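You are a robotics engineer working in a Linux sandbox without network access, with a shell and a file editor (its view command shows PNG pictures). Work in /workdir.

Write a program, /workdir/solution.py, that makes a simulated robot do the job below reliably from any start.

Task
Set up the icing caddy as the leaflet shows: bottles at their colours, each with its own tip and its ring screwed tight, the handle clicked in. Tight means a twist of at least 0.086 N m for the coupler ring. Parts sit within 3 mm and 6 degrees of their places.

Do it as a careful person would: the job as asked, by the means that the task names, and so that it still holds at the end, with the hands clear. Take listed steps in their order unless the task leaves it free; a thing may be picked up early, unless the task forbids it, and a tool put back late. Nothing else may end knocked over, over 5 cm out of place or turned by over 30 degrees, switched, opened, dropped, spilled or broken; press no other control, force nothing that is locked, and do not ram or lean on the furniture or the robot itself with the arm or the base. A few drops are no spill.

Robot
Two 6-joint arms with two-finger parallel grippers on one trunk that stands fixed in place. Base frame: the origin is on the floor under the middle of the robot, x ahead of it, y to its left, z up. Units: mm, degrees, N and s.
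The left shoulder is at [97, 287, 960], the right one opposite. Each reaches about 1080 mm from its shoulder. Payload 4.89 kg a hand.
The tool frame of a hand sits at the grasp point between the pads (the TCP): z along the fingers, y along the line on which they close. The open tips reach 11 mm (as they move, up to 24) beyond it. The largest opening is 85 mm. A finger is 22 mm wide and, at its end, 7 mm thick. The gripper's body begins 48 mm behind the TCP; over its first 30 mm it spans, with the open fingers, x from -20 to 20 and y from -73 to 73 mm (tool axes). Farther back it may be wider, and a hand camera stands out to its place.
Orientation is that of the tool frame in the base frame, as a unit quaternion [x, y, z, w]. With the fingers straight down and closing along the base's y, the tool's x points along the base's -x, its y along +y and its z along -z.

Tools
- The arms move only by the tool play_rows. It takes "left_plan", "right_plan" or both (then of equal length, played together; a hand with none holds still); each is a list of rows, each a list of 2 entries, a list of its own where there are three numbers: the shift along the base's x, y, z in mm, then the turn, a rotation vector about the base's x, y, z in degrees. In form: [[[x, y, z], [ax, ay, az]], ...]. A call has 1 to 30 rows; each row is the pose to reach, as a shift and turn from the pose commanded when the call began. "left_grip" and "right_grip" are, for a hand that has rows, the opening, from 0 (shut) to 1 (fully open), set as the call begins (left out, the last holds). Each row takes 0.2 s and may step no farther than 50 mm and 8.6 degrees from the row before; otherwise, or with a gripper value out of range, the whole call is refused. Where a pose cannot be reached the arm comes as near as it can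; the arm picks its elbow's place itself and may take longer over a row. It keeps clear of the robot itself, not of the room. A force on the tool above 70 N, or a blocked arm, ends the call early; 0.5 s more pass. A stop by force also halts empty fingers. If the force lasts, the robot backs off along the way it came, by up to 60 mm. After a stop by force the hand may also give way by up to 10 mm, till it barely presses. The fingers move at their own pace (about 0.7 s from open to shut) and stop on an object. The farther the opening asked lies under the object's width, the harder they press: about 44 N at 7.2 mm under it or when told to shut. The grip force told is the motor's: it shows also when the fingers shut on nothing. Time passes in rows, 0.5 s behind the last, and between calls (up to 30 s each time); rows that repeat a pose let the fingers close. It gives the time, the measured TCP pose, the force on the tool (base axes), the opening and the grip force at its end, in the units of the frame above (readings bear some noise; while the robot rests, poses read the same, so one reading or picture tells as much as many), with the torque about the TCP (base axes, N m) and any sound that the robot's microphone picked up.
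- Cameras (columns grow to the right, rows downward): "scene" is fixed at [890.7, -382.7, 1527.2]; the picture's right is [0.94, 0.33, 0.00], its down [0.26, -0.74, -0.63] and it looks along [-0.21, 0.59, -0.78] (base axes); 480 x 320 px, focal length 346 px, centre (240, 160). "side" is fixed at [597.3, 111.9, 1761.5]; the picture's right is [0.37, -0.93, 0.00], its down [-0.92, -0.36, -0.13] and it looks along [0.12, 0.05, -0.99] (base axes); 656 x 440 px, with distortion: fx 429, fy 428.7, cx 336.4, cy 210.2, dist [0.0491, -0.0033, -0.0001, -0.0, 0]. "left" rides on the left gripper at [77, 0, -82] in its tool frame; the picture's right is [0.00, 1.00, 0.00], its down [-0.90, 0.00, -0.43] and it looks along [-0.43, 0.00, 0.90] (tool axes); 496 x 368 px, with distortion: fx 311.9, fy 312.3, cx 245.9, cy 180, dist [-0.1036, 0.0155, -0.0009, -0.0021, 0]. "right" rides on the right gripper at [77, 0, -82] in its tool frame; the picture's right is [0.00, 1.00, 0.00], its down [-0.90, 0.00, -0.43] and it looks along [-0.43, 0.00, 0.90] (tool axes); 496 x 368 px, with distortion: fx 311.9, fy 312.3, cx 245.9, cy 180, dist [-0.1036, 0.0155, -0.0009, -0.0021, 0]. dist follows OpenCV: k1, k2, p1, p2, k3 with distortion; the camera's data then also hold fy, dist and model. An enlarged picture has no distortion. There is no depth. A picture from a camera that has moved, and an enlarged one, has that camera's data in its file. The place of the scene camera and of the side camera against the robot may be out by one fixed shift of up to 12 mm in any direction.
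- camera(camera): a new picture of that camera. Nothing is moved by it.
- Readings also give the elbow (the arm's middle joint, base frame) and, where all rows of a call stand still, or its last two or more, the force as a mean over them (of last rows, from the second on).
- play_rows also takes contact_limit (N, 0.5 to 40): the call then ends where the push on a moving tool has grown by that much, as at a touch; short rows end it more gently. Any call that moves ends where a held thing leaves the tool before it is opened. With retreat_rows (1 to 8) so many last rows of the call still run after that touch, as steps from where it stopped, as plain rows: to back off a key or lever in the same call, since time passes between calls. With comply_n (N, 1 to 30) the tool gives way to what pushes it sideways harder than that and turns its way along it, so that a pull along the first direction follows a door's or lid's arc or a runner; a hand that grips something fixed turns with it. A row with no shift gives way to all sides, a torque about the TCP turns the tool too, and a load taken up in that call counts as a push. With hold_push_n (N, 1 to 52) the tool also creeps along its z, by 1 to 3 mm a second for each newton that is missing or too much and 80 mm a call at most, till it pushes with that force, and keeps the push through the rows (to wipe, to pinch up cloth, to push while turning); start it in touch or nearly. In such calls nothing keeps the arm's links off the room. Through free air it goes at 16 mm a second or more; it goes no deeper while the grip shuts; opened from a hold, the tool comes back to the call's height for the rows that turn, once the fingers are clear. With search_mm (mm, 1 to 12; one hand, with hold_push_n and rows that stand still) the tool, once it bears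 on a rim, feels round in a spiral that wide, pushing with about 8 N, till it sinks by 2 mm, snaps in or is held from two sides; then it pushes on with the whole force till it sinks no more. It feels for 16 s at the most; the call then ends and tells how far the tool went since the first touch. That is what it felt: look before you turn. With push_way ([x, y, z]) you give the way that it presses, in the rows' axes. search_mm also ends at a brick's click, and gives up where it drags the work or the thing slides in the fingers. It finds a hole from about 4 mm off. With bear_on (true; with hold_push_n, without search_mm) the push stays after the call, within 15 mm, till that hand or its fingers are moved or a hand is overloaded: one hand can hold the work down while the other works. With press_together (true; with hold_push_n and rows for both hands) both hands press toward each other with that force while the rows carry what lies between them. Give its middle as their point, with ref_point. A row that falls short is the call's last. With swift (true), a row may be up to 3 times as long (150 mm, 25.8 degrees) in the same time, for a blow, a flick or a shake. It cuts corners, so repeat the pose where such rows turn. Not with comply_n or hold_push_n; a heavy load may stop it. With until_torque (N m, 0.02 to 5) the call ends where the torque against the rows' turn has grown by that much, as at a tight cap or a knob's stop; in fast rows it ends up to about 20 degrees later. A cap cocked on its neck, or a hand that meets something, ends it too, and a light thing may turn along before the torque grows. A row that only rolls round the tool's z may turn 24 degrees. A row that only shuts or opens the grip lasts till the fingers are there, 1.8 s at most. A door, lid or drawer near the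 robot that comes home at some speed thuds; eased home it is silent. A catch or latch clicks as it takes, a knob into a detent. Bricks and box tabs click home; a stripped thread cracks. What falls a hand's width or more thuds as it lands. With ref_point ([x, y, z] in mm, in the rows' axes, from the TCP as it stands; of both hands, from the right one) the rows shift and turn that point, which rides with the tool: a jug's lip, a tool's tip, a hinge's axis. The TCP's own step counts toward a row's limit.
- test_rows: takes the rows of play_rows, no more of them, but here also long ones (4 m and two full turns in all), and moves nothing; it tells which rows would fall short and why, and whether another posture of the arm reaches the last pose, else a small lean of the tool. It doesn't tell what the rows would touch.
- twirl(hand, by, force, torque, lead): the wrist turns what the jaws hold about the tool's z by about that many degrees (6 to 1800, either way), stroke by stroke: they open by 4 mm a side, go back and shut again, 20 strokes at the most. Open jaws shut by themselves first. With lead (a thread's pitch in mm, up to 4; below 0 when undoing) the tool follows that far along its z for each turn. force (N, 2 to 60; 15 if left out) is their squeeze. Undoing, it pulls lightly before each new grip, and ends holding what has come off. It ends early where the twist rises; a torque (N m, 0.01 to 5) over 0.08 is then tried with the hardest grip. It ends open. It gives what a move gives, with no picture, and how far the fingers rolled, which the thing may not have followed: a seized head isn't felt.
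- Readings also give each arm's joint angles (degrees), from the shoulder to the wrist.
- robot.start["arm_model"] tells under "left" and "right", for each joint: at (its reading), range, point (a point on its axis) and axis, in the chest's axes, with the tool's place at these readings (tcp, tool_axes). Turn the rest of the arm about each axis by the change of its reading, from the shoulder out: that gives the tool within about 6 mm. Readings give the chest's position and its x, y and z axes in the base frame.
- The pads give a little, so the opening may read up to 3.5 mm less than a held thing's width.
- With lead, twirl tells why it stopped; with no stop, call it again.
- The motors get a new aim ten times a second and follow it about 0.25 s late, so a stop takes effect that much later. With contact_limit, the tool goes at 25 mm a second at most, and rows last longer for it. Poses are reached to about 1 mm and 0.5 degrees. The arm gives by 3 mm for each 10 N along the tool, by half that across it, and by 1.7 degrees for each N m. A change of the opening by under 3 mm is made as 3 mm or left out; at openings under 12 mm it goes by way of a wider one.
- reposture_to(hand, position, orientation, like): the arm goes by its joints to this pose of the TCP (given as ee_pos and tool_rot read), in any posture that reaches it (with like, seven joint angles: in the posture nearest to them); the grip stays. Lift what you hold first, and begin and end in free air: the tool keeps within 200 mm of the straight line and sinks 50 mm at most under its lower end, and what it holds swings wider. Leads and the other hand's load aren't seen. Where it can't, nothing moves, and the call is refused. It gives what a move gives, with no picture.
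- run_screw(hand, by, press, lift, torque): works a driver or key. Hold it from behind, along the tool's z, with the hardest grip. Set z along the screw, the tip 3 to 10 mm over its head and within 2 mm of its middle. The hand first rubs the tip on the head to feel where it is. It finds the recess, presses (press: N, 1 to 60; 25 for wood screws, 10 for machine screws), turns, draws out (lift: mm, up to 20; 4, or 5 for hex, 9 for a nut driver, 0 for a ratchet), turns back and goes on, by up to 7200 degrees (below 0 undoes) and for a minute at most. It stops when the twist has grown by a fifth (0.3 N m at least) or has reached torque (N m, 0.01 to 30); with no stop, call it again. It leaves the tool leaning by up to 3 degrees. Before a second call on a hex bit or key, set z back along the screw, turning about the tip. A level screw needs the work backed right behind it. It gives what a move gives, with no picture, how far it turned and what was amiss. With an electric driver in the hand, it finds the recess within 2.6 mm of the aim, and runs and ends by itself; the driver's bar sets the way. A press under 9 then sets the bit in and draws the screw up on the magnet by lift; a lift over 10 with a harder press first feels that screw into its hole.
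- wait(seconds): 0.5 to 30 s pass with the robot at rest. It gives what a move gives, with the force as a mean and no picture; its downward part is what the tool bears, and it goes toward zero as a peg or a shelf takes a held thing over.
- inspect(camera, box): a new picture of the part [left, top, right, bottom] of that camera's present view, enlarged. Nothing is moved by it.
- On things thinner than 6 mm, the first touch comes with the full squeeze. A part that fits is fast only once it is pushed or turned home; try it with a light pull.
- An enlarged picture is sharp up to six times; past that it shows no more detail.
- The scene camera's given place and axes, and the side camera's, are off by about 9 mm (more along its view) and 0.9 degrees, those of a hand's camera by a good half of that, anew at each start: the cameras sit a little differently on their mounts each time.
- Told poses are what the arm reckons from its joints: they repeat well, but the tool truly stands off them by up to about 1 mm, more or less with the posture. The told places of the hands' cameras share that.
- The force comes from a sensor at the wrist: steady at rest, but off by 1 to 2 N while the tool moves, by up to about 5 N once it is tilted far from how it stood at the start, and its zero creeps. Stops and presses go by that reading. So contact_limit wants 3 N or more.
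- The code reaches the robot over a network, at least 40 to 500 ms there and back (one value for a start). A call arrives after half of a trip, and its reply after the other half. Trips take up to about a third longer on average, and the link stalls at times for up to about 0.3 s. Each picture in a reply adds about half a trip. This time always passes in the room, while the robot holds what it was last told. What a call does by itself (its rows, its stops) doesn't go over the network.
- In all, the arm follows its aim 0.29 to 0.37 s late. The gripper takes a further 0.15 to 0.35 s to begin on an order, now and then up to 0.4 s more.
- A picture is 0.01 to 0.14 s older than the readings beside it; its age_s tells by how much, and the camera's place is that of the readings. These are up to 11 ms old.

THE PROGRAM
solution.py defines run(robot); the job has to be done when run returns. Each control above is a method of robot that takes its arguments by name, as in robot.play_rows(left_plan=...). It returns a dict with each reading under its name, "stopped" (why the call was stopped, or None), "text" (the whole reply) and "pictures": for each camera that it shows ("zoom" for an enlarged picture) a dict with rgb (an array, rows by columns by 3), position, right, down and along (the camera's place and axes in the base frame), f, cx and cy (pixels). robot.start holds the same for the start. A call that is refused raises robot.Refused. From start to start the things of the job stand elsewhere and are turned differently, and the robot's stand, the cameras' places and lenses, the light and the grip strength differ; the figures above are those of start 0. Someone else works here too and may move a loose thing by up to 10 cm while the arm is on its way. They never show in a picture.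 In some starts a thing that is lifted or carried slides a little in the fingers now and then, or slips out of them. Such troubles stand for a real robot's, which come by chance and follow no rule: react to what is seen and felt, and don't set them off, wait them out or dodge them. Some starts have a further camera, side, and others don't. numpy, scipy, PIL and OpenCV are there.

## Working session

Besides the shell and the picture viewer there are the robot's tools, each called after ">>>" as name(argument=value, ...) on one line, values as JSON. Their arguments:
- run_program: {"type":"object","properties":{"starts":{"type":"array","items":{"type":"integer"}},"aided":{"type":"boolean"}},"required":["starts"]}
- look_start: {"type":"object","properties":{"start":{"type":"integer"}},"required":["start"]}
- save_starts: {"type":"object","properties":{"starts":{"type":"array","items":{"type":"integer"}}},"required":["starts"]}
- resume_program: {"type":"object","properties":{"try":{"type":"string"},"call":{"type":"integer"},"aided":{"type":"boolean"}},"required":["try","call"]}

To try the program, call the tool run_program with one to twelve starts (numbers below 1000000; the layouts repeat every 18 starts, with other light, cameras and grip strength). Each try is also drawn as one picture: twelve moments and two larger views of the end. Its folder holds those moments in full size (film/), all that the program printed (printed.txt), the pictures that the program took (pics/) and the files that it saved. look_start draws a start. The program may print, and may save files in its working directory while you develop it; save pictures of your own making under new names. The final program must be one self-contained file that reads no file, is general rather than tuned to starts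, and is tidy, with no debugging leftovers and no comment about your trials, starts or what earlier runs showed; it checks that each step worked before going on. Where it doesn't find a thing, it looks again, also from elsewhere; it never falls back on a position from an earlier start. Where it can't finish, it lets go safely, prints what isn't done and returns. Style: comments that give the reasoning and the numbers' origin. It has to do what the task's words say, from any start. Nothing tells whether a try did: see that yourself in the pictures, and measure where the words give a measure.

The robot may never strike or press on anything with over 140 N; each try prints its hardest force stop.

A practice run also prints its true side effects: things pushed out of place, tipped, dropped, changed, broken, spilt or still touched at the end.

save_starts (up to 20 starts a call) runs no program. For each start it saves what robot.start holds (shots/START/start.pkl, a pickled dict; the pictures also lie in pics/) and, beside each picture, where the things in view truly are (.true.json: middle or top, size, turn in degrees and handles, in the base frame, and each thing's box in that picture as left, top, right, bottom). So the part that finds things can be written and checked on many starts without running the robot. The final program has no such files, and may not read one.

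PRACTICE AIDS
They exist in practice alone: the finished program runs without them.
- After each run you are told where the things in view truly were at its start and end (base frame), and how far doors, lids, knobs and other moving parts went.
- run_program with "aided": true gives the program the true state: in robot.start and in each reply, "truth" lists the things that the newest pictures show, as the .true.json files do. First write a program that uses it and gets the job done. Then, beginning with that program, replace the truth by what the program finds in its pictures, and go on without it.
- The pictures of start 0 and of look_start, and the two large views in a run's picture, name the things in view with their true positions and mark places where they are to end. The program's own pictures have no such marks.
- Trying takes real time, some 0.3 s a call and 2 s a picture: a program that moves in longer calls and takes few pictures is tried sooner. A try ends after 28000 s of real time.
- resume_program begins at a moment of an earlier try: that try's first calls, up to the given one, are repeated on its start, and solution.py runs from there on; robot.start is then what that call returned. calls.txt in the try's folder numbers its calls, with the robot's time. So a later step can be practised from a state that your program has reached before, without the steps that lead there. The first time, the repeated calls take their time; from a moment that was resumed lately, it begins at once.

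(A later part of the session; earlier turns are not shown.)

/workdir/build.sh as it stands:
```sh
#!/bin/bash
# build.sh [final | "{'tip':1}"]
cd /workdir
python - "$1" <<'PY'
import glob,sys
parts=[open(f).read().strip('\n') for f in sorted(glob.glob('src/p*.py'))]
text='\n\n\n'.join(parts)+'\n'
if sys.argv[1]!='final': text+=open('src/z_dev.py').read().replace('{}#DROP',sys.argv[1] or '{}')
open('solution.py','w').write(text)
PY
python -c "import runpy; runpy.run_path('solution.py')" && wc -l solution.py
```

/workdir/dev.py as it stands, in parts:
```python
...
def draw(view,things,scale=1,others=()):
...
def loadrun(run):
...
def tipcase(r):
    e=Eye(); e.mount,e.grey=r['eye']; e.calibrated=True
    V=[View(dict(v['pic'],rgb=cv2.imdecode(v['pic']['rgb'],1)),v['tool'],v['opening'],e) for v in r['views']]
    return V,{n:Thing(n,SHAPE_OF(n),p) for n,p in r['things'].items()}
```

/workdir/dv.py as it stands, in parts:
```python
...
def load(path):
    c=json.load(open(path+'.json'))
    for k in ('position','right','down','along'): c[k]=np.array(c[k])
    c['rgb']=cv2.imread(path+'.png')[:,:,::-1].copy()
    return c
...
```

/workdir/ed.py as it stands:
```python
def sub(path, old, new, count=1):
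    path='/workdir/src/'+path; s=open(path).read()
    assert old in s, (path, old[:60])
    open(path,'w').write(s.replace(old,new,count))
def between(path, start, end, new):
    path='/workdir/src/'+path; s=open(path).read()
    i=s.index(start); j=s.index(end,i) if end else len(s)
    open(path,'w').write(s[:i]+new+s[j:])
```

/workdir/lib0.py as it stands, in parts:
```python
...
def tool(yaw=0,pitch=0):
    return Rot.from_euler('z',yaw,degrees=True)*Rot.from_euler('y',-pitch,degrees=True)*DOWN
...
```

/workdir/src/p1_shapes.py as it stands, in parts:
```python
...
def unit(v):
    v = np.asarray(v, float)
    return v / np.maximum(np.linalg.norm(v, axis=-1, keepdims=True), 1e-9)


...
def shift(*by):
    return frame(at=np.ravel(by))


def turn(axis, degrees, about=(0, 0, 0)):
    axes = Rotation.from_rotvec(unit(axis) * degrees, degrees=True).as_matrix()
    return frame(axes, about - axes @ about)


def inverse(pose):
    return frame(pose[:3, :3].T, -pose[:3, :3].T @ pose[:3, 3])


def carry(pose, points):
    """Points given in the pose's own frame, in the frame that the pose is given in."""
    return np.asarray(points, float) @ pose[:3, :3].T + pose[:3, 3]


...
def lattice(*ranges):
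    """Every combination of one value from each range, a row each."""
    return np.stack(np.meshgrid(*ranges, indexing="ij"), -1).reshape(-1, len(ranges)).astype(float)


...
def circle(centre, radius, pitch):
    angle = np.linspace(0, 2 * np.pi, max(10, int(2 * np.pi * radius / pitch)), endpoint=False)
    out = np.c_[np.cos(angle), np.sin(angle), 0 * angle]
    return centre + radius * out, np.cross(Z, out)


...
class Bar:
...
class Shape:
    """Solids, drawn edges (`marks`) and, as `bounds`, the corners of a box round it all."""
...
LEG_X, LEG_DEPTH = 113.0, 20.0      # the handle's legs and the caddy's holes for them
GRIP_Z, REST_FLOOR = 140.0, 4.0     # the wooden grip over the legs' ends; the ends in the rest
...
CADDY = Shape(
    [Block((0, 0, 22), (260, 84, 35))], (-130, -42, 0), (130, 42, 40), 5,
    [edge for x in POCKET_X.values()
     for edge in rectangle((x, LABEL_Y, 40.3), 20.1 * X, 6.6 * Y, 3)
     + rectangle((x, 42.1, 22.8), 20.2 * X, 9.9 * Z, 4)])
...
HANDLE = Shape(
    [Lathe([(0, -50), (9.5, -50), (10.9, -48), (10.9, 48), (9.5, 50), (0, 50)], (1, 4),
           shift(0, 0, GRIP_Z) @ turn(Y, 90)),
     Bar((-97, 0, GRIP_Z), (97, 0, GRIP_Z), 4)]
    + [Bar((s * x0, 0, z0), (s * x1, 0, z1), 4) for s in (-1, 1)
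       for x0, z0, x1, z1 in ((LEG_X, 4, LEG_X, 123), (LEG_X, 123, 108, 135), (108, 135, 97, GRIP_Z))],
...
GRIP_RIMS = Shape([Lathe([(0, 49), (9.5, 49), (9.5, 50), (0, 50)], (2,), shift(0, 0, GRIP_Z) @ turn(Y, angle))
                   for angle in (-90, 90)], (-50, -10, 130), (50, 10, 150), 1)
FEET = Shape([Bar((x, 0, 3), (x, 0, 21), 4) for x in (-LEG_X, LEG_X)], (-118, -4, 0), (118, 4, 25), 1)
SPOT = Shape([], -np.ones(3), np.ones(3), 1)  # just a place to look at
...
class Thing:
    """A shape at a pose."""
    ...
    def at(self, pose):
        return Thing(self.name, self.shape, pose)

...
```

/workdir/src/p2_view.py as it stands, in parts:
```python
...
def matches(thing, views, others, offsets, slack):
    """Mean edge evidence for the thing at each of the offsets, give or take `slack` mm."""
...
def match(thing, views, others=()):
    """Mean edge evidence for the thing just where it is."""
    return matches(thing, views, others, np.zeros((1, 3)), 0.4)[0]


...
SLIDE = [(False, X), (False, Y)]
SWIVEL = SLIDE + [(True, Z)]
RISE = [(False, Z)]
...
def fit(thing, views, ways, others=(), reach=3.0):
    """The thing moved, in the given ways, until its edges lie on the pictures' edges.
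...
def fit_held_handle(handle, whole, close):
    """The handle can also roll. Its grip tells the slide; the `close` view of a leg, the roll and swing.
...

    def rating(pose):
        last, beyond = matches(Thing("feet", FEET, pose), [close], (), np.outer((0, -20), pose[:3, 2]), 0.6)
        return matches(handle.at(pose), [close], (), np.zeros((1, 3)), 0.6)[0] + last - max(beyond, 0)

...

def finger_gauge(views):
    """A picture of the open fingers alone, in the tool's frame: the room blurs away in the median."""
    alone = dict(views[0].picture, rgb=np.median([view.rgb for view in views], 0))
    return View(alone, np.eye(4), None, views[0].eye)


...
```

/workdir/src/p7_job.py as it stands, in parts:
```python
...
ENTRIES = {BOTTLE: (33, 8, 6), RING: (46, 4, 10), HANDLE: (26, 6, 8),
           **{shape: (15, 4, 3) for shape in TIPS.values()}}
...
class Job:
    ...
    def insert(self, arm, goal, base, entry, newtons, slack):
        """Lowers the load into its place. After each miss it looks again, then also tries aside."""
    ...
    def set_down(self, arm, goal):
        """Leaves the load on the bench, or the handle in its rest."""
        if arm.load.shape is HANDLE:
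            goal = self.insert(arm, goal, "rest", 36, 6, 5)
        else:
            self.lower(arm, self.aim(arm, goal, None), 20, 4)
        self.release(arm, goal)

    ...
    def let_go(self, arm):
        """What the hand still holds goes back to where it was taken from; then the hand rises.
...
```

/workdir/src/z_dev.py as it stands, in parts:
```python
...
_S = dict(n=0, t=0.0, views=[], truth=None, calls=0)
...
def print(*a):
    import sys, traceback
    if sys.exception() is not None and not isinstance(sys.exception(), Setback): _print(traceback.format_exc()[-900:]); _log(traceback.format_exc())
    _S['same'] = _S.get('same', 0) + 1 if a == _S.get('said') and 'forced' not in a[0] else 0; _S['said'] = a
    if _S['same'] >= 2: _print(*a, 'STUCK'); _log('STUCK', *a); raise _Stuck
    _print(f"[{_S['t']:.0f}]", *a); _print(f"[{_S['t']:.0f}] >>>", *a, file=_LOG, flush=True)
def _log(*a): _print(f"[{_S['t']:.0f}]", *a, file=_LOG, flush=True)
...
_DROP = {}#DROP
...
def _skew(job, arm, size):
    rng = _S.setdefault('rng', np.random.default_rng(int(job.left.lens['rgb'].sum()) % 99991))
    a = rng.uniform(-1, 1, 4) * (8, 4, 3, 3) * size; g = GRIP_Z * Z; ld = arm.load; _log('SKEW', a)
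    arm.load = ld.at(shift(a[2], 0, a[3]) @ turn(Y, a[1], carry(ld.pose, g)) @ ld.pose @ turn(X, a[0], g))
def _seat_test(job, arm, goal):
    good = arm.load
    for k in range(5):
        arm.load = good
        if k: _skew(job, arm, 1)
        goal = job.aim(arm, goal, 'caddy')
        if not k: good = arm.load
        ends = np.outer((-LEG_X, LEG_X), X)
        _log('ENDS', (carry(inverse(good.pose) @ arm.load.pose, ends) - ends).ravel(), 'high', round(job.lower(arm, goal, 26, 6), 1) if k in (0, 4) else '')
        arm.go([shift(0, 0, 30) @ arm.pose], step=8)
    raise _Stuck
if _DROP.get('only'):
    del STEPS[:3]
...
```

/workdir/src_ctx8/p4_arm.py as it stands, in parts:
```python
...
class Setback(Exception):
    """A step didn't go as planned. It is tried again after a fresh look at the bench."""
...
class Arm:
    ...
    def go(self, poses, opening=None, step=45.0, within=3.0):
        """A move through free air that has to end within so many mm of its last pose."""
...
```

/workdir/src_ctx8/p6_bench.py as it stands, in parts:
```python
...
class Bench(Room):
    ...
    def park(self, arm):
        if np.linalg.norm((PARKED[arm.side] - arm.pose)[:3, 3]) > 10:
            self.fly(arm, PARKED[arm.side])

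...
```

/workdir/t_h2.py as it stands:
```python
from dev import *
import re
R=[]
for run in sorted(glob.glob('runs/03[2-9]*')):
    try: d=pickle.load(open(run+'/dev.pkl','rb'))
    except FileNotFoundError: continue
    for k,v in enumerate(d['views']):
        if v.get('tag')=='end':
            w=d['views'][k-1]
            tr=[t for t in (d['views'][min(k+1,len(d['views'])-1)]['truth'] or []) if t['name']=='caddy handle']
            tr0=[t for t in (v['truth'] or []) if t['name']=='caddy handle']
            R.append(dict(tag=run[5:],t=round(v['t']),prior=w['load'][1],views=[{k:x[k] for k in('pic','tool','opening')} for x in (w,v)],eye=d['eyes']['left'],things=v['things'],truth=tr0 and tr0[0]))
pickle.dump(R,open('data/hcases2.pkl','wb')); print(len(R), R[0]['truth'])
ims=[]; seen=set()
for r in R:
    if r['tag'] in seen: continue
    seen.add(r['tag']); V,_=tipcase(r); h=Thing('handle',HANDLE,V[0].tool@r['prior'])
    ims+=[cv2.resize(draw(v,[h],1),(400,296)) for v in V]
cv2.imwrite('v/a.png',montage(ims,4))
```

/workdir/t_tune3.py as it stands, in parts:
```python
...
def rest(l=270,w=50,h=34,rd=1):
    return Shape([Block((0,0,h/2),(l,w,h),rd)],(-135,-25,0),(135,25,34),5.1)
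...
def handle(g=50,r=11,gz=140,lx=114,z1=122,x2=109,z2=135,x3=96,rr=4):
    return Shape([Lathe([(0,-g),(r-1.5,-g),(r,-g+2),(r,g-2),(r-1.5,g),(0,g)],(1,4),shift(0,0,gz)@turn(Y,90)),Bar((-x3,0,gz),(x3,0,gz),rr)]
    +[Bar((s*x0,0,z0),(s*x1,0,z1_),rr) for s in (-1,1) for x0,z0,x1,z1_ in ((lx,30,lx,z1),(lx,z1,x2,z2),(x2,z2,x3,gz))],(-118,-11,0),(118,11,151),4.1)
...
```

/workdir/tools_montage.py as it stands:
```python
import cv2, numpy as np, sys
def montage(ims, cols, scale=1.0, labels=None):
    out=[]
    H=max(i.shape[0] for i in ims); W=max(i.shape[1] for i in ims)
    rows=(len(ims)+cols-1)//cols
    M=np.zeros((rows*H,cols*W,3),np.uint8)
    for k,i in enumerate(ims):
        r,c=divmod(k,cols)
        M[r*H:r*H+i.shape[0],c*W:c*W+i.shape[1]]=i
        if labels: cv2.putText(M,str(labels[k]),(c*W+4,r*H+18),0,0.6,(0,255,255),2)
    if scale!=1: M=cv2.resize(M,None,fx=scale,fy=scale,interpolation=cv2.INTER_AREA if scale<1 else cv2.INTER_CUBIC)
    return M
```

```bash
cd /workdir && for s in 78 416 210 83 77; do echo "== $s" $(grep 'ENDS\|>>>' runs/033_start$s/log.txt | python -c "
import sys,re,numpy as np
for l in sys.stdin:
    m=re.search(r'ENDS \[(.*)\] high(.*)',l)
    if not m: print(l.strip()); continue
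    e=np.array(m.group(1).split(),float).reshape(2,3); print(f'{np.linalg.norm(e[:,:2],axis=1).max():.1f}/{abs(e[0,2]-e[1,2]):.1f}',('high'+m.group(2)) if m.group(2).strip() else '','|')
"); done; sed -i "s/03\[2-9\]/03[3-9]/" t_h2.py; python t_h2.py >/dev/null; python - <<'EOF'
from dev import *
R=pickle.load(open('data/hcases2.pkl','rb')); ims=[]
for r in R[::5]+R[2::5]:
    V,_=tipcase(r); h=fit_held_handle(Thing('handle',HANDLE,V[0].tool@r['prior']),*V)
    ims.append(cv2.resize(draw(V[1],[h],1),(320,237)))
cv2.imwrite('v/a.png',montage(ims,5))
EOF
```

```text
== 78 0.0/0.0 high 2.0 | 0.2/0.1 | 0.4/0.4 | 0.2/0.1 | 0.1/0.0 high 1.4 |
== 416 0.0/0.0 high 2.6 | 1.3/1.0 | 1.0/0.5 | 0.4/0.2 | 1.1/0.8 high 2.5 |
== 210 0.0/0.0 high 3.0 | 0.9/0.5 | 1.2/0.3 | 0.9/0.5 | 1.2/0.5 high 3.4 |
== 83 0.0/0.0 high 20.6 | 2.8/2.1 | 4.0/2.8 | 3.4/2.1 | 3.4/2.3 high 2.0 |
== 77 0.0/0.0 high 1.4 | 0.4/0.3 | 0.5/0.1 | 0.4/0.1 | 0.8/0.2 high 0.5 |
```

View /workdir/v/a.png

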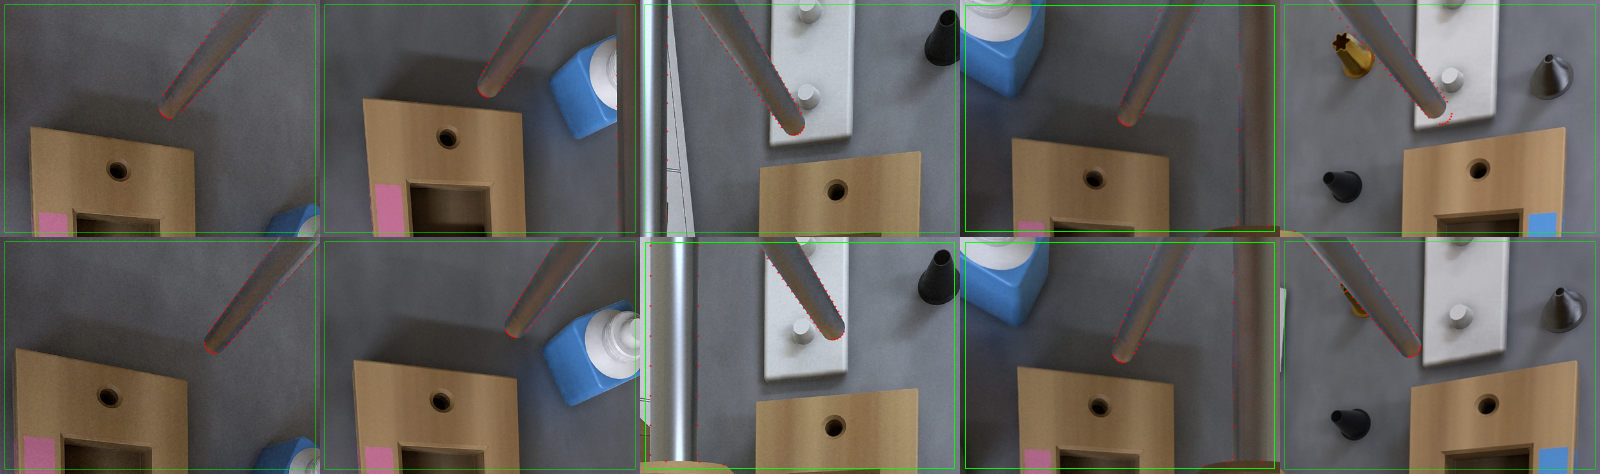

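```bash
cd /workdir && sed -i "s/03\[3-9\]/03[2-3]/" t_h2.py && python t_h2.py >/dev/null; cat > t_h6.py <<'EOF'
from dev import *
import multiprocessing as mp
cv2.setNumThreads(1)
R=pickle.load(open('data/hcases2.pkl','rb')); ends=np.outer((-LEG_X,LEG_X),X)
class Ball:
    def __init__(s,c,r): s.centre,s.radius=np.array(c,float),r
    def distance(s,p): return np.linalg.norm(p-s.centre,axis=-1)-s.radius
    def edges(s,eye,pitch):
        sight=unit(eye-s.centre); u=unit(np.cross(sight,Y)); axes=np.array([u,np.cross(sight,u),sight])
        p,t=circle(0*Z,s.radius,1); return [(s.centre+p@axes,t@axes)]
HB=Shape(HANDLE.solids+[Ball((x,0,4),4) for x in (-LEG_X,LEG_X)],(-118,-11,0),(118,11,151),5)
FB=Shape([Bar((x,0,4),(x,0,21),4) for x in (-LEG_X,LEG_X)]+HB.solids[-2:],(-118,-4,0),(118,4,25),1)
FM=Shape(FEET.solids,(-118,-4,0),(118,4,25),1,HANDLE.marks)
def measure(handle,whole,close,m):
    x, y, z = whole.tool[:3, :3].T
    if m.get('ball'): handle=Thing('h',HB,handle.pose)
    slides = lattice(np.arange(-12, 12.1, 0.5), np.arange(-9, 15.1, 1.5)) @ np.array([x, z])
    scores = sum(matches(Thing("part", shape, handle.pose), [whole], [handle], slides, slack=0.4)
                 for shape in (HANDLE, GRIP_RIMS)) - 0.003 * np.linalg.norm(slides, axis=1)
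    pose = shift(slides[scores.argmax()]) @ handle.pose
    along, rim = pose[:3, 0], carry(pose, (50 * np.sign(pose[:3, 0] @ x), 0, GRIP_Z))
    def rating(pose,sl=m.get('slack',.6),feet=FEET):
        last, beyond = matches(Thing("feet", feet, pose), [close], (), np.outer((0, -20), pose[:3, 2]), sl)
        return matches(handle.at(pose), [close], (), np.zeros((1, 3)), sl)[0] + last - max(beyond, 0)
    turns = lattice(np.arange(-10, 10.1, 0.5), np.arange(-6, 6.1, 0.5))
    poses = [turn(y, swing, rim) @ turn(along, roll, rim) @ pose for roll, swing in turns]
    order=np.argsort(-([rating(pose) for pose in poses] - abs(turns) @ (0.004, 0.006)))
    fits=[fit(handle.at(poses[k]), [whole, close], SLIDE + RISE + [(True, y), (True, pose[:3, 0])], reach=m.get('reach',2)) for k in order[:m.get('top',1)]]
    feet={'b':FB,'m':FM,'f':FEET}[m.get('feet','f')]
    return max(fits,key=lambda h:rating(h.pose,m.get('s2',.3),feet))
def pics(k):
    V=tipcase(R[k])[0]
    for v in V: v.tool=np.eye(4)
    return V
def refs():
    out={}
    for k in range(0,len(R),5):
        V=[v for i in range(5) for v in pics(k+i)]; h=Thing('handle',HANDLE,R[k]['prior'])
        c=[fit(measure(h,*V[2*i:2*i+2],{}),V,SLIDE+RISE+[(True,Y),(True,h.pose[:3,0])],reach=1.5) for i in range(5)]
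        out[R[k]['tag']]=max(c,key=lambda h:match(Thing('f',FM,h.pose),V[1::2])).pose
    return out
def one(a):
    k,mode=a; r=R[k]; V=pics(k); ref=REF[r['tag']]; rng=np.random.default_rng(k); e=[]
    for size in (.2,1):
        a=rng.uniform(-1,1,4)*(8,4,3,3)*size; g=GRIP_Z*Z
        prior=shift(a[2],0,a[3])@turn(Y,a[1],carry(ref,g))@ref@turn(X,a[0],g)
        h=measure(Thing('handle',HANDLE,prior),*V,mode)
        d=carry(inverse(ref)@h.pose,ends)-ends; e.append(np.linalg.norm(d[:,:2],axis=1).max())
    return e
import os
if not os.path.exists('data/href.pkl'): pickle.dump(refs(),open('data/href.pkl','wb'))
REF=pickle.load(open('data/href.pkl','rb'))
for mode in eval(sys.argv[1]):
    with mp.Pool(2) as p: e=np.array(p.map(one,[(k,mode) for k in range(len(R))]))
    print(mode,*[f'| med {np.median(x):.2f} max {x.max():.1f} >2: {(x>2).sum()} >3: {(x>3).sum()}' for x in (e[:20],e[20:])],flush=True)
EOF
OMP_NUM_THREADS=1 timeout 575 python t_h6.py "[{},{'top':6,'feet':'m'},{'top':6,'feet':'b','ball':1},{'top':6,'feet':'m','reach':1.2}]"
```

```text
{} | med 0.22 max 7.7 >2: 6 >3: 4 | med 0.18 max 2.9 >2: 1 >3: 0
{'top': 6, 'feet': 'm'} | med 0.21 max 3.3 >2: 3 >3: 1 | med 0.17 max 2.1 >2: 1 >3: 0
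{'top': 6, 'feet': 'b', 'ball': 1} | med 0.41 max 9.9 >2: 3 >3: 2 | med 0.29 max 2.3 >2: 2 >3: 0
{'top': 6, 'feet': 'm', 'reach': 1.2} | med 0.20 max 2.2 >2: 2 >3: 0 | med 0.16 max 2.6 >2: 2 >3: 0
```

```bash
cd /workdir && sed -i "s/def rating(pose,sl=m.get('slack',.6),feet=FEET)/def rating(pose,sl=m.get('slack',.6),feet=FM if m.get('fm') else FEET)/" t_h6.py && OMP_NUM_THREADS=1 timeout 575 python t_h6.py "[{'top':6,'feet':'m','reach':1.2,'fm':1},{'top':12,'feet':'m','reach':1.2,'fm':1},{'top':12,'feet':'m','reach':1.2,'fm':1,'slack':.45},{'top':12,'feet':'m','reach':1.2}]"
```

```text
{'top': 6, 'feet': 'm', 'reach': 1.2, 'fm': 1} | med 0.20 max 2.2 >2: 2 >3: 0 | med 0.16 max 2.6 >2: 2 >3: 0
{'top': 12, 'feet': 'm', 'reach': 1.2, 'fm': 1} | med 0.25 max 2.1 >2: 2 >3: 0 | med 0.17 max 2.8 >2: 2 >3: 0
{'top': 12, 'feet': 'm', 'reach': 1.2, 'fm': 1, 'slack': 0.45} | med 0.23 max 2.1 >2: 2 >3: 0 | med 0.17 max 2.8 >2: 2 >3: 0
{'top': 12, 'feet': 'm', 'reach': 1.2} | med 0.25 max 2.1 >2: 2 >3: 0 | med 0.17 max 2.8 >2: 2 >3: 0
```

```bash
cd /workdir && python - <<'EOF'
from ed import *
between('p2_view.py','    def rating(pose):','def finger_gauge(views):','''    def rating(pose, slack):
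        last, beyond = matches(Thing("feet", FEET, pose), [close], (), np.outer((0, -20), pose[:3, 2]), slack)
        return matches(handle.at(pose), [close], (), np.zeros((1, 3)), slack)[0] + last - max(beyond, 0)

    turns = lattice(np.arange(-10, 10.1, 0.5), np.arange(-6, 6.1, 0.5))
    poses = np.array([turn(y, swing, rim) @ turn(along, roll, rim) @ pose for roll, swing in turns])
    likeliest = poses[np.argsort(abs(turns) @ (0.004, 0.006) - [rating(pose, 0.6) for pose in poses])[:6]]
    ways = SLIDE + RISE + [(True, y), (True, along)]
    return max((fit(handle.at(pose), [whole, close], ways, reach=1.2) for pose in likeliest),
               key=lambda fitted: rating(fitted.pose, 0.3))


''')
sub('p1_shapes.py','''FEET = Shape([Bar((x, 0, 3), (x, 0, 21), 4) for x in (-LEG_X, LEG_X)], (-118, -4, 0), (118, 4, 25), 1)''',
'''FEET = Shape([Bar((x, 0, 3), (x, 0, 21), 4) for x in (-LEG_X, LEG_X)], (-118, -4, 0), (118, 4, 25), 1,
             HANDLE.marks)''')
between('z_dev.py','def _seat_test','if _DROP.get(\'only\')','''def _seat_test(job, arm, goal):
    _skew(job, arm, 1)
    goal = job.insert(arm, goal, 'caddy', *ENTRIES[HANDLE]); _log('IN CADDY')
    arm.go([shift(0, 0, 40) @ arm.pose], step=8)
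    _skew(job, arm, 0.7)
    _S['rounds'] = _S.get('rounds', 0) + 1
    if _S['rounds'] == 2:
        job.let_go(arm); job.bench.park(arm); raise _Stuck
    raise Setback('forced put-back')
''')
EOF
./build.sh "{'only':1}"; awk 'length>110' src/p*.py
```

```text
2247 solution.py
```

>>> run_program(starts=[83,413,210,409], aided=true)

```text
start 83: the program ran to its end; ended at 461 s after 156 calls; force stops 0; side effects: none; picture: runs/034_start83/film.png
truly, at the start (base frame, mm): pink icing bottle middle [818.0, 386.0, 785.0], turned -115.0 degrees; silver icing tip middle [803.0, 31.0, 757.0], turned -57.0 degrees; green icing bottle middle [671.0, 237.0, 785.0], turned -162.0 degrees; gold icing tip middle [920.0, -5.0, 757.0], turned 27.0 degrees; blue icing bottle middle [930.0, 282.0, 785.0], turned -127.0 degrees; black icing tip middle [928.0, 80.0, 757.0], turned -179.0 degrees; coupler ring middle [717.0, 82.0, 748.0], turned 2.0 degrees; coupler ring middle [727.0, -61.0, 748.0], turned -97.0 degrees; coupler ring middle [758.0, -128.0, 748.0], turned -110.0 degrees; caddy handle middle [901.0, 467.0, 819.0], turned -2.0 degrees; lid middle [419.0, 661.0, 1115.0], turned 9.0 degrees; glass storage jar middle [419.0, 661.0, 1030.0], turned 9.0 degrees; icing caddy middle [836.0, 200.0, 760.0], turned -90.0 degrees
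truly, at the end (base frame, mm): pink icing bottle middle [818.0, 386.0, 785.0], turned -115.0 degrees; silver icing tip middle [803.0, 31.0, 757.0], turned -57.0 degrees; green icing bottle middle [671.0, 237.0, 785.0], turned -162.0 degrees; gold icing tip middle [920.0, -5.0, 757.0], turned 27.0 degrees; blue icing bottle middle [930.0, 282.0, 785.0], turned -127.0 degrees; black icing tip middle [928.0, 80.0, 757.0], turned -179.0 degrees; coupler ring middle [717.0, 82.0, 748.0], turned 2.0 degrees; coupler ring middle [727.0, -61.0, 748.0], turned -97.0 degrees; coupler ring middle [758.0, -128.0, 748.0], turned -110.0 degrees; caddy handle middle [902.0, 467.0, 820.0], turned -2.0 degrees; lid middle [419.0, 661.0, 1115.0], turned 9.0 degrees; glass storage jar middle [419.0, 661.0, 1030.0], turned 9.0 degrees
[199] Setback: forced put-back.

start 413: the program ran to its end; ended at 568 s after 222 calls; force stops 0; side effects: ib handle on the floor; picture: runs/034_start413/film.png
truly, at the start (base frame, mm): pink icing bottle middle [693.0, 478.0, 785.0], turned -83.0 degrees; silver icing tip middle [980.0, 50.0, 757.0], turned -171.0 degrees; green icing bottle middle [675.0, 399.0, 785.0], turned -17.0 degrees; gold icing tip middle [828.0, -42.0, 757.0], turned 170.0 degrees; blue icing bottle middle [928.0, 489.0, 785.0], turned -177.0 degrees; black icing tip middle [903.0, 91.0, 747.0], turned 130.0 degrees; coupler ring middle [656.0, 232.0, 748.0], turned -13.0 degrees; coupler ring middle [672.0, 131.0, 748.0], turned -57.0 degrees; coupler ring middle [682.0, 46.0, 748.0], turned 108.0 degrees; caddy handle middle [830.0, 570.0, 819.0], turned 1.0 degrees; golden syrup bottle middle [278.0, 733.0, 1031.0], turned -1.0 degrees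; lid middle [419.0, 761.0, 1115.0], turned 9.0 degrees; glass storage jar middle [419.0, 761.0, 1030.0], turned 9.0 degrees
truly, at the end (base frame, mm): pink icing bottle middle [693.0, 478.0, 785.0], turned -83.0 degrees; silver icing tip middle [980.0, 50.0, 757.0], turned -171.0 degrees; green icing bottle middle [675.0, 399.0, 785.0], turned -17.0 degrees; gold icing tip middle [828.0, -42.0, 757.0], turned 170.0 degrees; blue icing bottle middle [928.0, 489.0, 785.0], turned -177.0 degrees; black icing tip middle [903.0, 91.0, 747.0], turned 130.0 degrees; coupler ring middle [656.0, 232.0, 748.0], turned -13.0 degrees; coupler ring middle [672.0, 131.0, 748.0], turned -57.0 degrees; coupler ring middle [682.0, 46.0, 748.0], turned 108.0 degrees; caddy handle middle [867.0, 766.0, 8.0], turned -142.0 degrees; lid middle [419.0, 761.0, 1115.0], turned 9.0 degrees; glass storage jar middle [419.0, 761.0, 1030.0], turned 9.0 degrees; second golden syrup bottle flip lid middle [278.0, 732.0, 1119.0], turned to -0.0 degrees (shut 0.0, open 150.0); golden syrup bottle middle [278.0, 733.0, 1031.0], turned -1.0 degrees
truly, parts that move: second golden syrup bottle flip lid turns from 0 (shut) to 150 (open) degrees: -0 at the start, -0 to -0 on the way, -0 at the end
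[199] Setback: forced put-back.

start 210: the program ran to its end; ended at 546 s after 230 calls; force stops 0; side effects: none; picture: runs/034_start210/film.png
truly, at the start (base frame, mm): pink icing bottle middle [732.0, 408.0, 785.0], turned -79.0 degrees; silver icing tip middle [800.0, -28.0, 757.0], turned -102.0 degrees; green icing bottle middle [735.0, 322.0, 785.0], turned -57.0 degrees; gold icing tip middle [791.0, -135.0, 757.0], turned 160.0 degrees; blue icing bottle middle [954.0, 276.0, 785.0], turned -115.0 degrees; black icing tip middle [954.0, 146.0, 767.0], turned 129.0 degrees; coupler ring middle [693.0, 176.0, 748.0], turned 46.0 degrees; coupler ring middle [665.0, -35.0, 748.0], turned -131.0 degrees; coupler ring middle [712.0, -100.0, 748.0], turned 72.0 degrees; caddy handle middle [808.0, 490.0, 819.0], turned -1.0 degrees; glass storage jar middle [419.0, 661.0, 1030.0], turned 9.0 degrees; tape spool middle [808.0, -372.0, 825.0], turned 155.0 degrees; empty core middle [808.0, -372.0, 824.0], turned 108.0 degrees
truly, at the end (base frame, mm): pink icing bottle middle [732.0, 408.0, 785.0], turned -79.0 degrees; silver icing tip middle [800.0, -28.0, 757.0], turned -102.0 degrees; green icing bottle middle [735.0, 322.0, 785.0], turned -57.0 degrees; gold icing tip middle [791.0, -135.0, 757.0], turned 160.0 degrees; blue icing bottle middle [954.0, 276.0, 785.0], turned -115.0 degrees; black icing tip middle [954.0, 146.0, 767.0], turned 129.0 degrees; coupler ring middle [693.0, 176.0, 748.0], turned 46.0 degrees; coupler ring middle [665.0, -35.0, 748.0], turned -131.0 degrees; coupler ring middle [712.0, -100.0, 748.0], turned 72.0 degrees; caddy handle middle [808.0, 489.0, 820.0], turned -1.0 degrees; glass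 storage jar middle [419.0, 661.0, 1030.0], turned 9.0 degrees
[193] Setback: forced put-back.

start 409: the program ran to its end; ended at 587 s after 226 calls; force stops 0; side effects: ib handle on the floor; picture: runs/034_start409/film.png
truly, at the start (base frame, mm): pink icing bottle middle [881.0, 376.0, 785.0], turned -118.0 degrees; silver icing tip middle [744.0, -32.0, 747.0], turned 102.0 degrees; green icing bottle middle [744.0, 343.0, 785.0], turned 118.0 degrees; gold icing tip middle [913.0, -75.0, 757.0], turned -100.0 degrees; blue icing bottle middle [922.0, 216.0, 785.0], turned -23.0 degrees; black icing tip middle [770.0, 39.0, 767.0], turned 66.0 degrees; coupler ring middle [705.0, 192.0, 748.0], turned 178.0 degrees; coupler ring middle [691.0, 18.0, 748.0], turned 64.0 degrees; coupler ring middle [673.0, -65.0, 748.0], turned 3.0 degrees; caddy handle middle [842.0, 478.0, 819.0], turned 5.0 degrees; glass storage jar middle [419.0, 661.0, 1030.0], turned 9.0 degrees; lid middle [419.0, 661.0, 1115.0], turned 9.0 degrees; nozzle stand middle [797.0, -26.0, 751.0], turned -85.0 degrees; tape spool middle [808.0, -372.0, 825.0], turned 155.0 degrees; empty core middle [808.0, -372.0, 824.0], turned 108.0 degrees; handle rest middle [842.0, 478.0, 757.0], turned -85.0 degrees
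truly, at the end (base frame, mm): pink icing bottle middle [881.0, 376.0, 785.0], turned -118.0 degrees; silver icing tip middle [744.0, -32.0, 747.0], turned 102.0 degrees; green icing bottle middle [744.0, 343.0, 785.0], turned 118.0 degrees; gold icing tip middle [913.0, -75.0, 757.0], turned -100.0 degrees; blue icing bottle middle [922.0, 216.0, 785.0], turned -23.0 degrees; black icing tip middle [770.0, 39.0, 767.0], turned 66.0 degrees; coupler ring middle [705.0, 192.0, 748.0], turned 178.0 degrees; coupler ring middle [691.0, 18.0, 748.0], turned 64.0 degrees; coupler ring middle [673.0, -65.0, 748.0], turned 3.0 degrees; caddy handle middle [1092.0, 650.0, 8.0], turned 161.0 degrees; lid middle [419.0, 661.0, 1115.0], turned 9.0 degrees; glass storage jar middle [419.0, 661.0, 1030.0], turned 9.0 degrees
[204] Setback: forced put-back.
```

```bash
cd /workdir && for s in 83 413 210 409; do echo "== $s" $(grep -o 'lowered [-0-9.]*\|>>> Setback: [^.]*\|IN CADDY\|SKEW' runs/034_start$s/log.txt | sed 's/lowered //;s/>>> Setback: //' | tr '\n' '|'); done; for s in 413 409; do echo == $s; awk '/IN CADDY/{n++} n==2' runs/034_start$s/log.txt | grep -v 'refit\|touch' | cut -c1-165 | head -12; done
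```

```text
== 83 SKEW|0.9|IN CADDY|SKEW|forced put-back|1.2|SKEW|1.9|IN CADDY|SKEW|1.1|
== 413 SKEW|1.8|IN CADDY|SKEW|forced put-back|-0.7|SKEW|2.8|IN CADDY|SKEW|30.5|31.2|31.0|30.9|31.3|31.0|
== 210 SKEW|3.3|IN CADDY|SKEW|forced put-back|1.1|SKEW|3.5|IN CADDY|SKEW|30.7|30.8|30.6|30.4|31.1|30.6|
== 409 SKEW|2.5|IN CADDY|SKEW|forced put-back|1.4|SKEW|1.7|IN CADDY|SKEW|30.5|30.2|30.1|30.4|30.5|30.3|
== 413
[416] IN CADDY
[418] SKEW [-5.1  0.6  1.2 -1.4]
[424]   in hand handle d [-3.1  4.5  3.3] turn [-4.4 -0.9 -1.8] m 0.14->0.42 w 21.7 g 33.3 #27 TRUE d [-0.2  1.4  2.1] tilt 5 (believed 5)
[438]   lowered 30.5
[438]   in hand handle d [0.2 0.1 1. ] turn [-0.2  0.5 -0.1] m 0.35->0.40 w 21.7 g 33.2 #29 TRUE d [-0.1  0.8  0.3] tilt 0 (believed 0)
[445]   in hand handle d [-0.  -0.3 -1.7] turn [ 0.4 -0.5  0.2] m 0.41->0.42 w 21.7 g 32.9 #30 TRUE d [-0.2  1.5  2.5] tilt 0 (believed 0)
[460]   lowered 31.2
[460]   in hand handle d [0.2 0.4 3.3] turn [-0.6  1.1 -0.2] m 0.37->0.39 w 21.3 g 32.9 #32 TRUE d [-0.4  0.6 -1.3] tilt 0 (believed 1)
[468]   in hand handle d [-0.2 -0.8 -3.5] turn [ 0.9 -1.1  0.4] m 0.37->0.41 w 21.3 g 33.4 #33 TRUE d [0.2 1.2 2.1] tilt 1 (believed 1)
[482]   lowered 31.0
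[482]   in hand handle d [0.2 0.8 4.2] turn [-0.8  1.3 -0.3] m 0.42->0.41 w 21.3 g 32.9 #35 TRUE d [-0.2  1.  -1.8] tilt 0 (believed 1)
[490]   in hand handle d [-0.  -1.1 -4.6] turn [ 1.  -1.4  0.4] m 0.34->0.42 w 21.3 g 32.7 #36 TRUE d [-0.8  1.5  2.2] tilt 1 (believed 1)
== 409
[436] IN CADDY
[438] SKEW [-2.1 -1.9  0.9  0.6]
[444]   in hand handle d [0.4 1.9 0.4] turn [-2.   1.8 -0.6] m 0.32->0.37 w 21.1 g 35.9 #27 TRUE d [0.2 0.2 0.3] tilt 3 (believed 2)
[459]   lowered 30.5
[459]   in hand handle d [0.2 1.6 3.9] turn [-1.6  1.6 -0.4] m 0.32->0.33 w 21.1 g 36.2 #29 TRUE d [ 0.1 -1.1 -3.8] tilt 0 (believed 2)
[466]   in hand handle d [-0.3 -1.7 -3.8] turn [ 1.7 -1.7  0.4] m 0.34->0.40 w 21.1 g 35.9 #30 TRUE d [0.1 0.  0.5] tilt 2 (believed 2)
[481]   lowered 30.2
[481]   in hand handle d [-0.1 -0.1  0.3] turn [0.1 0.  0. ] m 0.38->0.39 w 21.1 g 35.9 #32 TRUE d [-0.   0.3 -0.9] tilt 0 (believed 1)
[489]   in hand handle d [ 0.1  0.1 -0.2] turn [-0.   0.1 -0. ] m 0.38->0.37 w 21.1 g 35.8 #33 TRUE d [-0.1  0.4 -0.1] tilt 0 (believed 0)
[504]   lowered 30.1
[504]   in hand handle d [0.3 0.9 2. ] turn [-0.9  1.1 -0.2] m 0.35->0.35 w 21.1 g 35.6 #35 TRUE d [-0.2  0.1 -2. ] tilt 0 (believed 1)
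[511]   in hand handle d [ 0.  -1.  -2.3] turn [ 1.  -0.9  0.3] m 0.29->0.41 w 21.1 g 35.4 #36 TRUE d [0.5 0.2 0.4] tilt 1 (believed 2)
```

```bash
cd /workdir && python - <<'EOF'
from dev import *
for s in (83,413,210,409):
    V,job=loadrun(f'034_start{s}'); out=[]
    for a,b in zip(V,V[1:]):
        if not a.load and b.load and 'handle' in a.things:
            h=fit(a.things['handle'],[a],SWIVEL,reach=4); tr=[t for t in a.truth if t['name']=='caddy handle']
            out.append(f"feet off holes {carry(inverse(a.things['rest'].pose),h.pose[:3,3]).round(1)} true tilt {tr and tr[0]['tilt']}")
    print(s,*out,sep=' | ')
EOF
grep -n "def headings" -A6 src/p3_find.py
```

```text
83 | feet off holes [ 0.2 -0.1  4. ] true tilt 0 | feet off holes [0.1 0.2 4. ] true tilt 0
413 | feet off holes [-0.2 -0.3  4. ] true tilt 0 | feet off holes [ 4.6 -5.6  4. ] true tilt 3
210 | feet off holes [-0.   0.6  4. ] true tilt 0 | feet off holes [-0.  -2.4  4. ] true tilt 3
409 | feet off holes [-0.6 -0.5  4. ] true tilt 0 | feet off holes [-0.3  1.7  4. ] true tilt 3
5:def headings(pose, step, period=360):
6-    """The pose turned about the vertical in steps; a symmetric thing repeats after `period`."""
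7-    return [turn(Z, angle) @ pose for angle in np.arange(0, period, step)]
8-
9-
10-def outline(half_x, half_y, z):
11-    return np.vstack([points for points, _ in rectangle(z * Z, half_x * X, half_y * Y, 25)])
```

```bash
cd /workdir && python - <<'EOF'
from ed import *
sub('p7_job.py','''        """Leaves the load on the bench, or the handle in its rest."""
        if arm.load.shape is HANDLE:
            goal = self.insert(arm, goal, "rest", 36, 6, 5)
''','''        """Leaves the load on the bench, or the handle in its rest, whose holes alone tell where that is."""
        if arm.load.shape is HANDLE:
            holes = self.bench.things["rest"].pose @ shift(0, 0, REST_FLOOR)
            goal = holes if holes[:3, 0] @ goal[:3, 0] > 0 else holes @ turn(Z, 180)
            goal = self.insert(arm, goal, "rest", 36, 6, 5)
''')
EOF
./build.sh "{'only':1}"; awk 'length>110' src/p*.py
```

```text
2249 solution.py
```

>>> run_program(starts=[413,409], aided=true)

```text
start 413: the program ran to its end; ended at 431 s after 152 calls; force stops 0; side effects: none; picture: runs/035_start413/film.png
truly, at the start (base frame, mm): pink icing bottle middle [693.0, 478.0, 785.0], turned -83.0 degrees; silver icing tip middle [980.0, 50.0, 757.0], turned -171.0 degrees; green icing bottle middle [675.0, 399.0, 785.0], turned -17.0 degrees; gold icing tip middle [828.0, -42.0, 757.0], turned 170.0 degrees; blue icing bottle middle [928.0, 489.0, 785.0], turned -177.0 degrees; black icing tip middle [903.0, 91.0, 747.0], turned 130.0 degrees; coupler ring middle [656.0, 232.0, 748.0], turned -13.0 degrees; coupler ring middle [672.0, 131.0, 748.0], turned -57.0 degrees; coupler ring middle [682.0, 46.0, 748.0], turned 108.0 degrees; caddy handle middle [830.0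, 570.0, 819.0], turned 1.0 degrees; golden syrup bottle middle [278.0, 733.0, 1031.0], turned -1.0 degrees; lid middle [419.0, 761.0, 1115.0], turned 9.0 degrees; glass storage jar middle [419.0, 761.0, 1030.0], turned 9.0 degrees
truly, at the end (base frame, mm): pink icing bottle middle [693.0, 478.0, 785.0], turned -83.0 degrees; silver icing tip middle [980.0, 50.0, 757.0], turned -171.0 degrees; green icing bottle middle [675.0, 399.0, 785.0], turned -17.0 degrees; gold icing tip middle [828.0, -42.0, 757.0], turned 170.0 degrees; blue icing bottle middle [928.0, 489.0, 785.0], turned -177.0 degrees; black icing tip middle [903.0, 91.0, 747.0], turned 130.0 degrees; coupler ring middle [656.0, 232.0, 748.0], turned -13.0 degrees; coupler ring middle [672.0, 131.0, 748.0], turned -57.0 degrees; coupler ring middle [682.0, 46.0, 748.0], turned 108.0 degrees; caddy handle middle [829.0, 573.0, 820.0], turned 1.0 degrees; lid middle [419.0, 761.0, 1115.0], turned 9.0 degrees; glass storage jar middle [419.0, 761.0, 1030.0], turned 9.0 degrees; second golden syrup bottle flip lid middle [278.0, 732.0, 1119.0], turned to -0.0 degrees (shut 0.0, open 150.0); golden syrup bottle middle [278.0, 733.0, 1031.0], turned -1.0 degrees
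truly, parts that move: second golden syrup bottle flip lid turns from 0 (shut) to 150 (open) degrees: -0 at the start, -0 to -0 on the way, -0 at the end
[189] Setback: forced put-back.

start 409: the program ran to its end; ended at 470 s after 169 calls; force stops 0; side effects: none; picture: runs/035_start409/film.png
truly, at the start (base frame, mm): pink icing bottle middle [881.0, 376.0, 785.0], turned -118.0 degrees; silver icing tip middle [744.0, -32.0, 747.0], turned 102.0 degrees; green icing bottle middle [744.0, 343.0, 785.0], turned 118.0 degrees; gold icing tip middle [913.0, -75.0, 757.0], turned -100.0 degrees; blue icing bottle middle [922.0, 216.0, 785.0], turned -23.0 degrees; black icing tip middle [770.0, 39.0, 767.0], turned 66.0 degrees; coupler ring middle [705.0, 192.0, 748.0], turned 178.0 degrees; coupler ring middle [691.0, 18.0, 748.0], turned 64.0 degrees; coupler ring middle [673.0, -65.0, 748.0], turned 3.0 degrees; caddy handle middle [842.0, 478.0, 819.0], turned 5.0 degrees; glass storage jar middle [419.0, 661.0, 1030.0], turned 9.0 degrees; lid middle [419.0, 661.0, 1115.0], turned 9.0 degrees; nozzle stand middle [797.0, -26.0, 751.0], turned -85.0 degrees; tape spool middle [808.0, -372.0, 825.0], turned 155.0 degrees; empty core middle [808.0, -372.0, 824.0], turned 108.0 degrees; handle rest middle [842.0, 478.0, 757.0], turned -85.0 degrees
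truly, at the end (base frame, mm): pink icing bottle middle [881.0, 376.0, 785.0], turned -118.0 degrees; silver icing tip middle [744.0, -32.0, 747.0], turned 102.0 degrees; green icing bottle middle [744.0, 343.0, 785.0], turned 118.0 degrees; gold icing tip middle [913.0, -75.0, 757.0], turned -100.0 degrees; blue icing bottle middle [922.0, 216.0, 785.0], turned -23.0 degrees; black icing tip middle [770.0, 39.0, 767.0], turned 66.0 degrees; coupler ring middle [705.0, 192.0, 748.0], turned 178.0 degrees; coupler ring middle [691.0, 18.0, 748.0], turned 64.0 degrees; coupler ring middle [673.0, -65.0, 748.0], turned 3.0 degrees; caddy handle middle [842.0, 479.0, 820.0], turned 5.0 degrees; lid middle [419.0, 661.0, 1115.0], turned 9.0 degrees; glass storage jar middle [419.0, 661.0, 1030.0], turned 9.0 degrees
[216] Setback: forced put-back.
```

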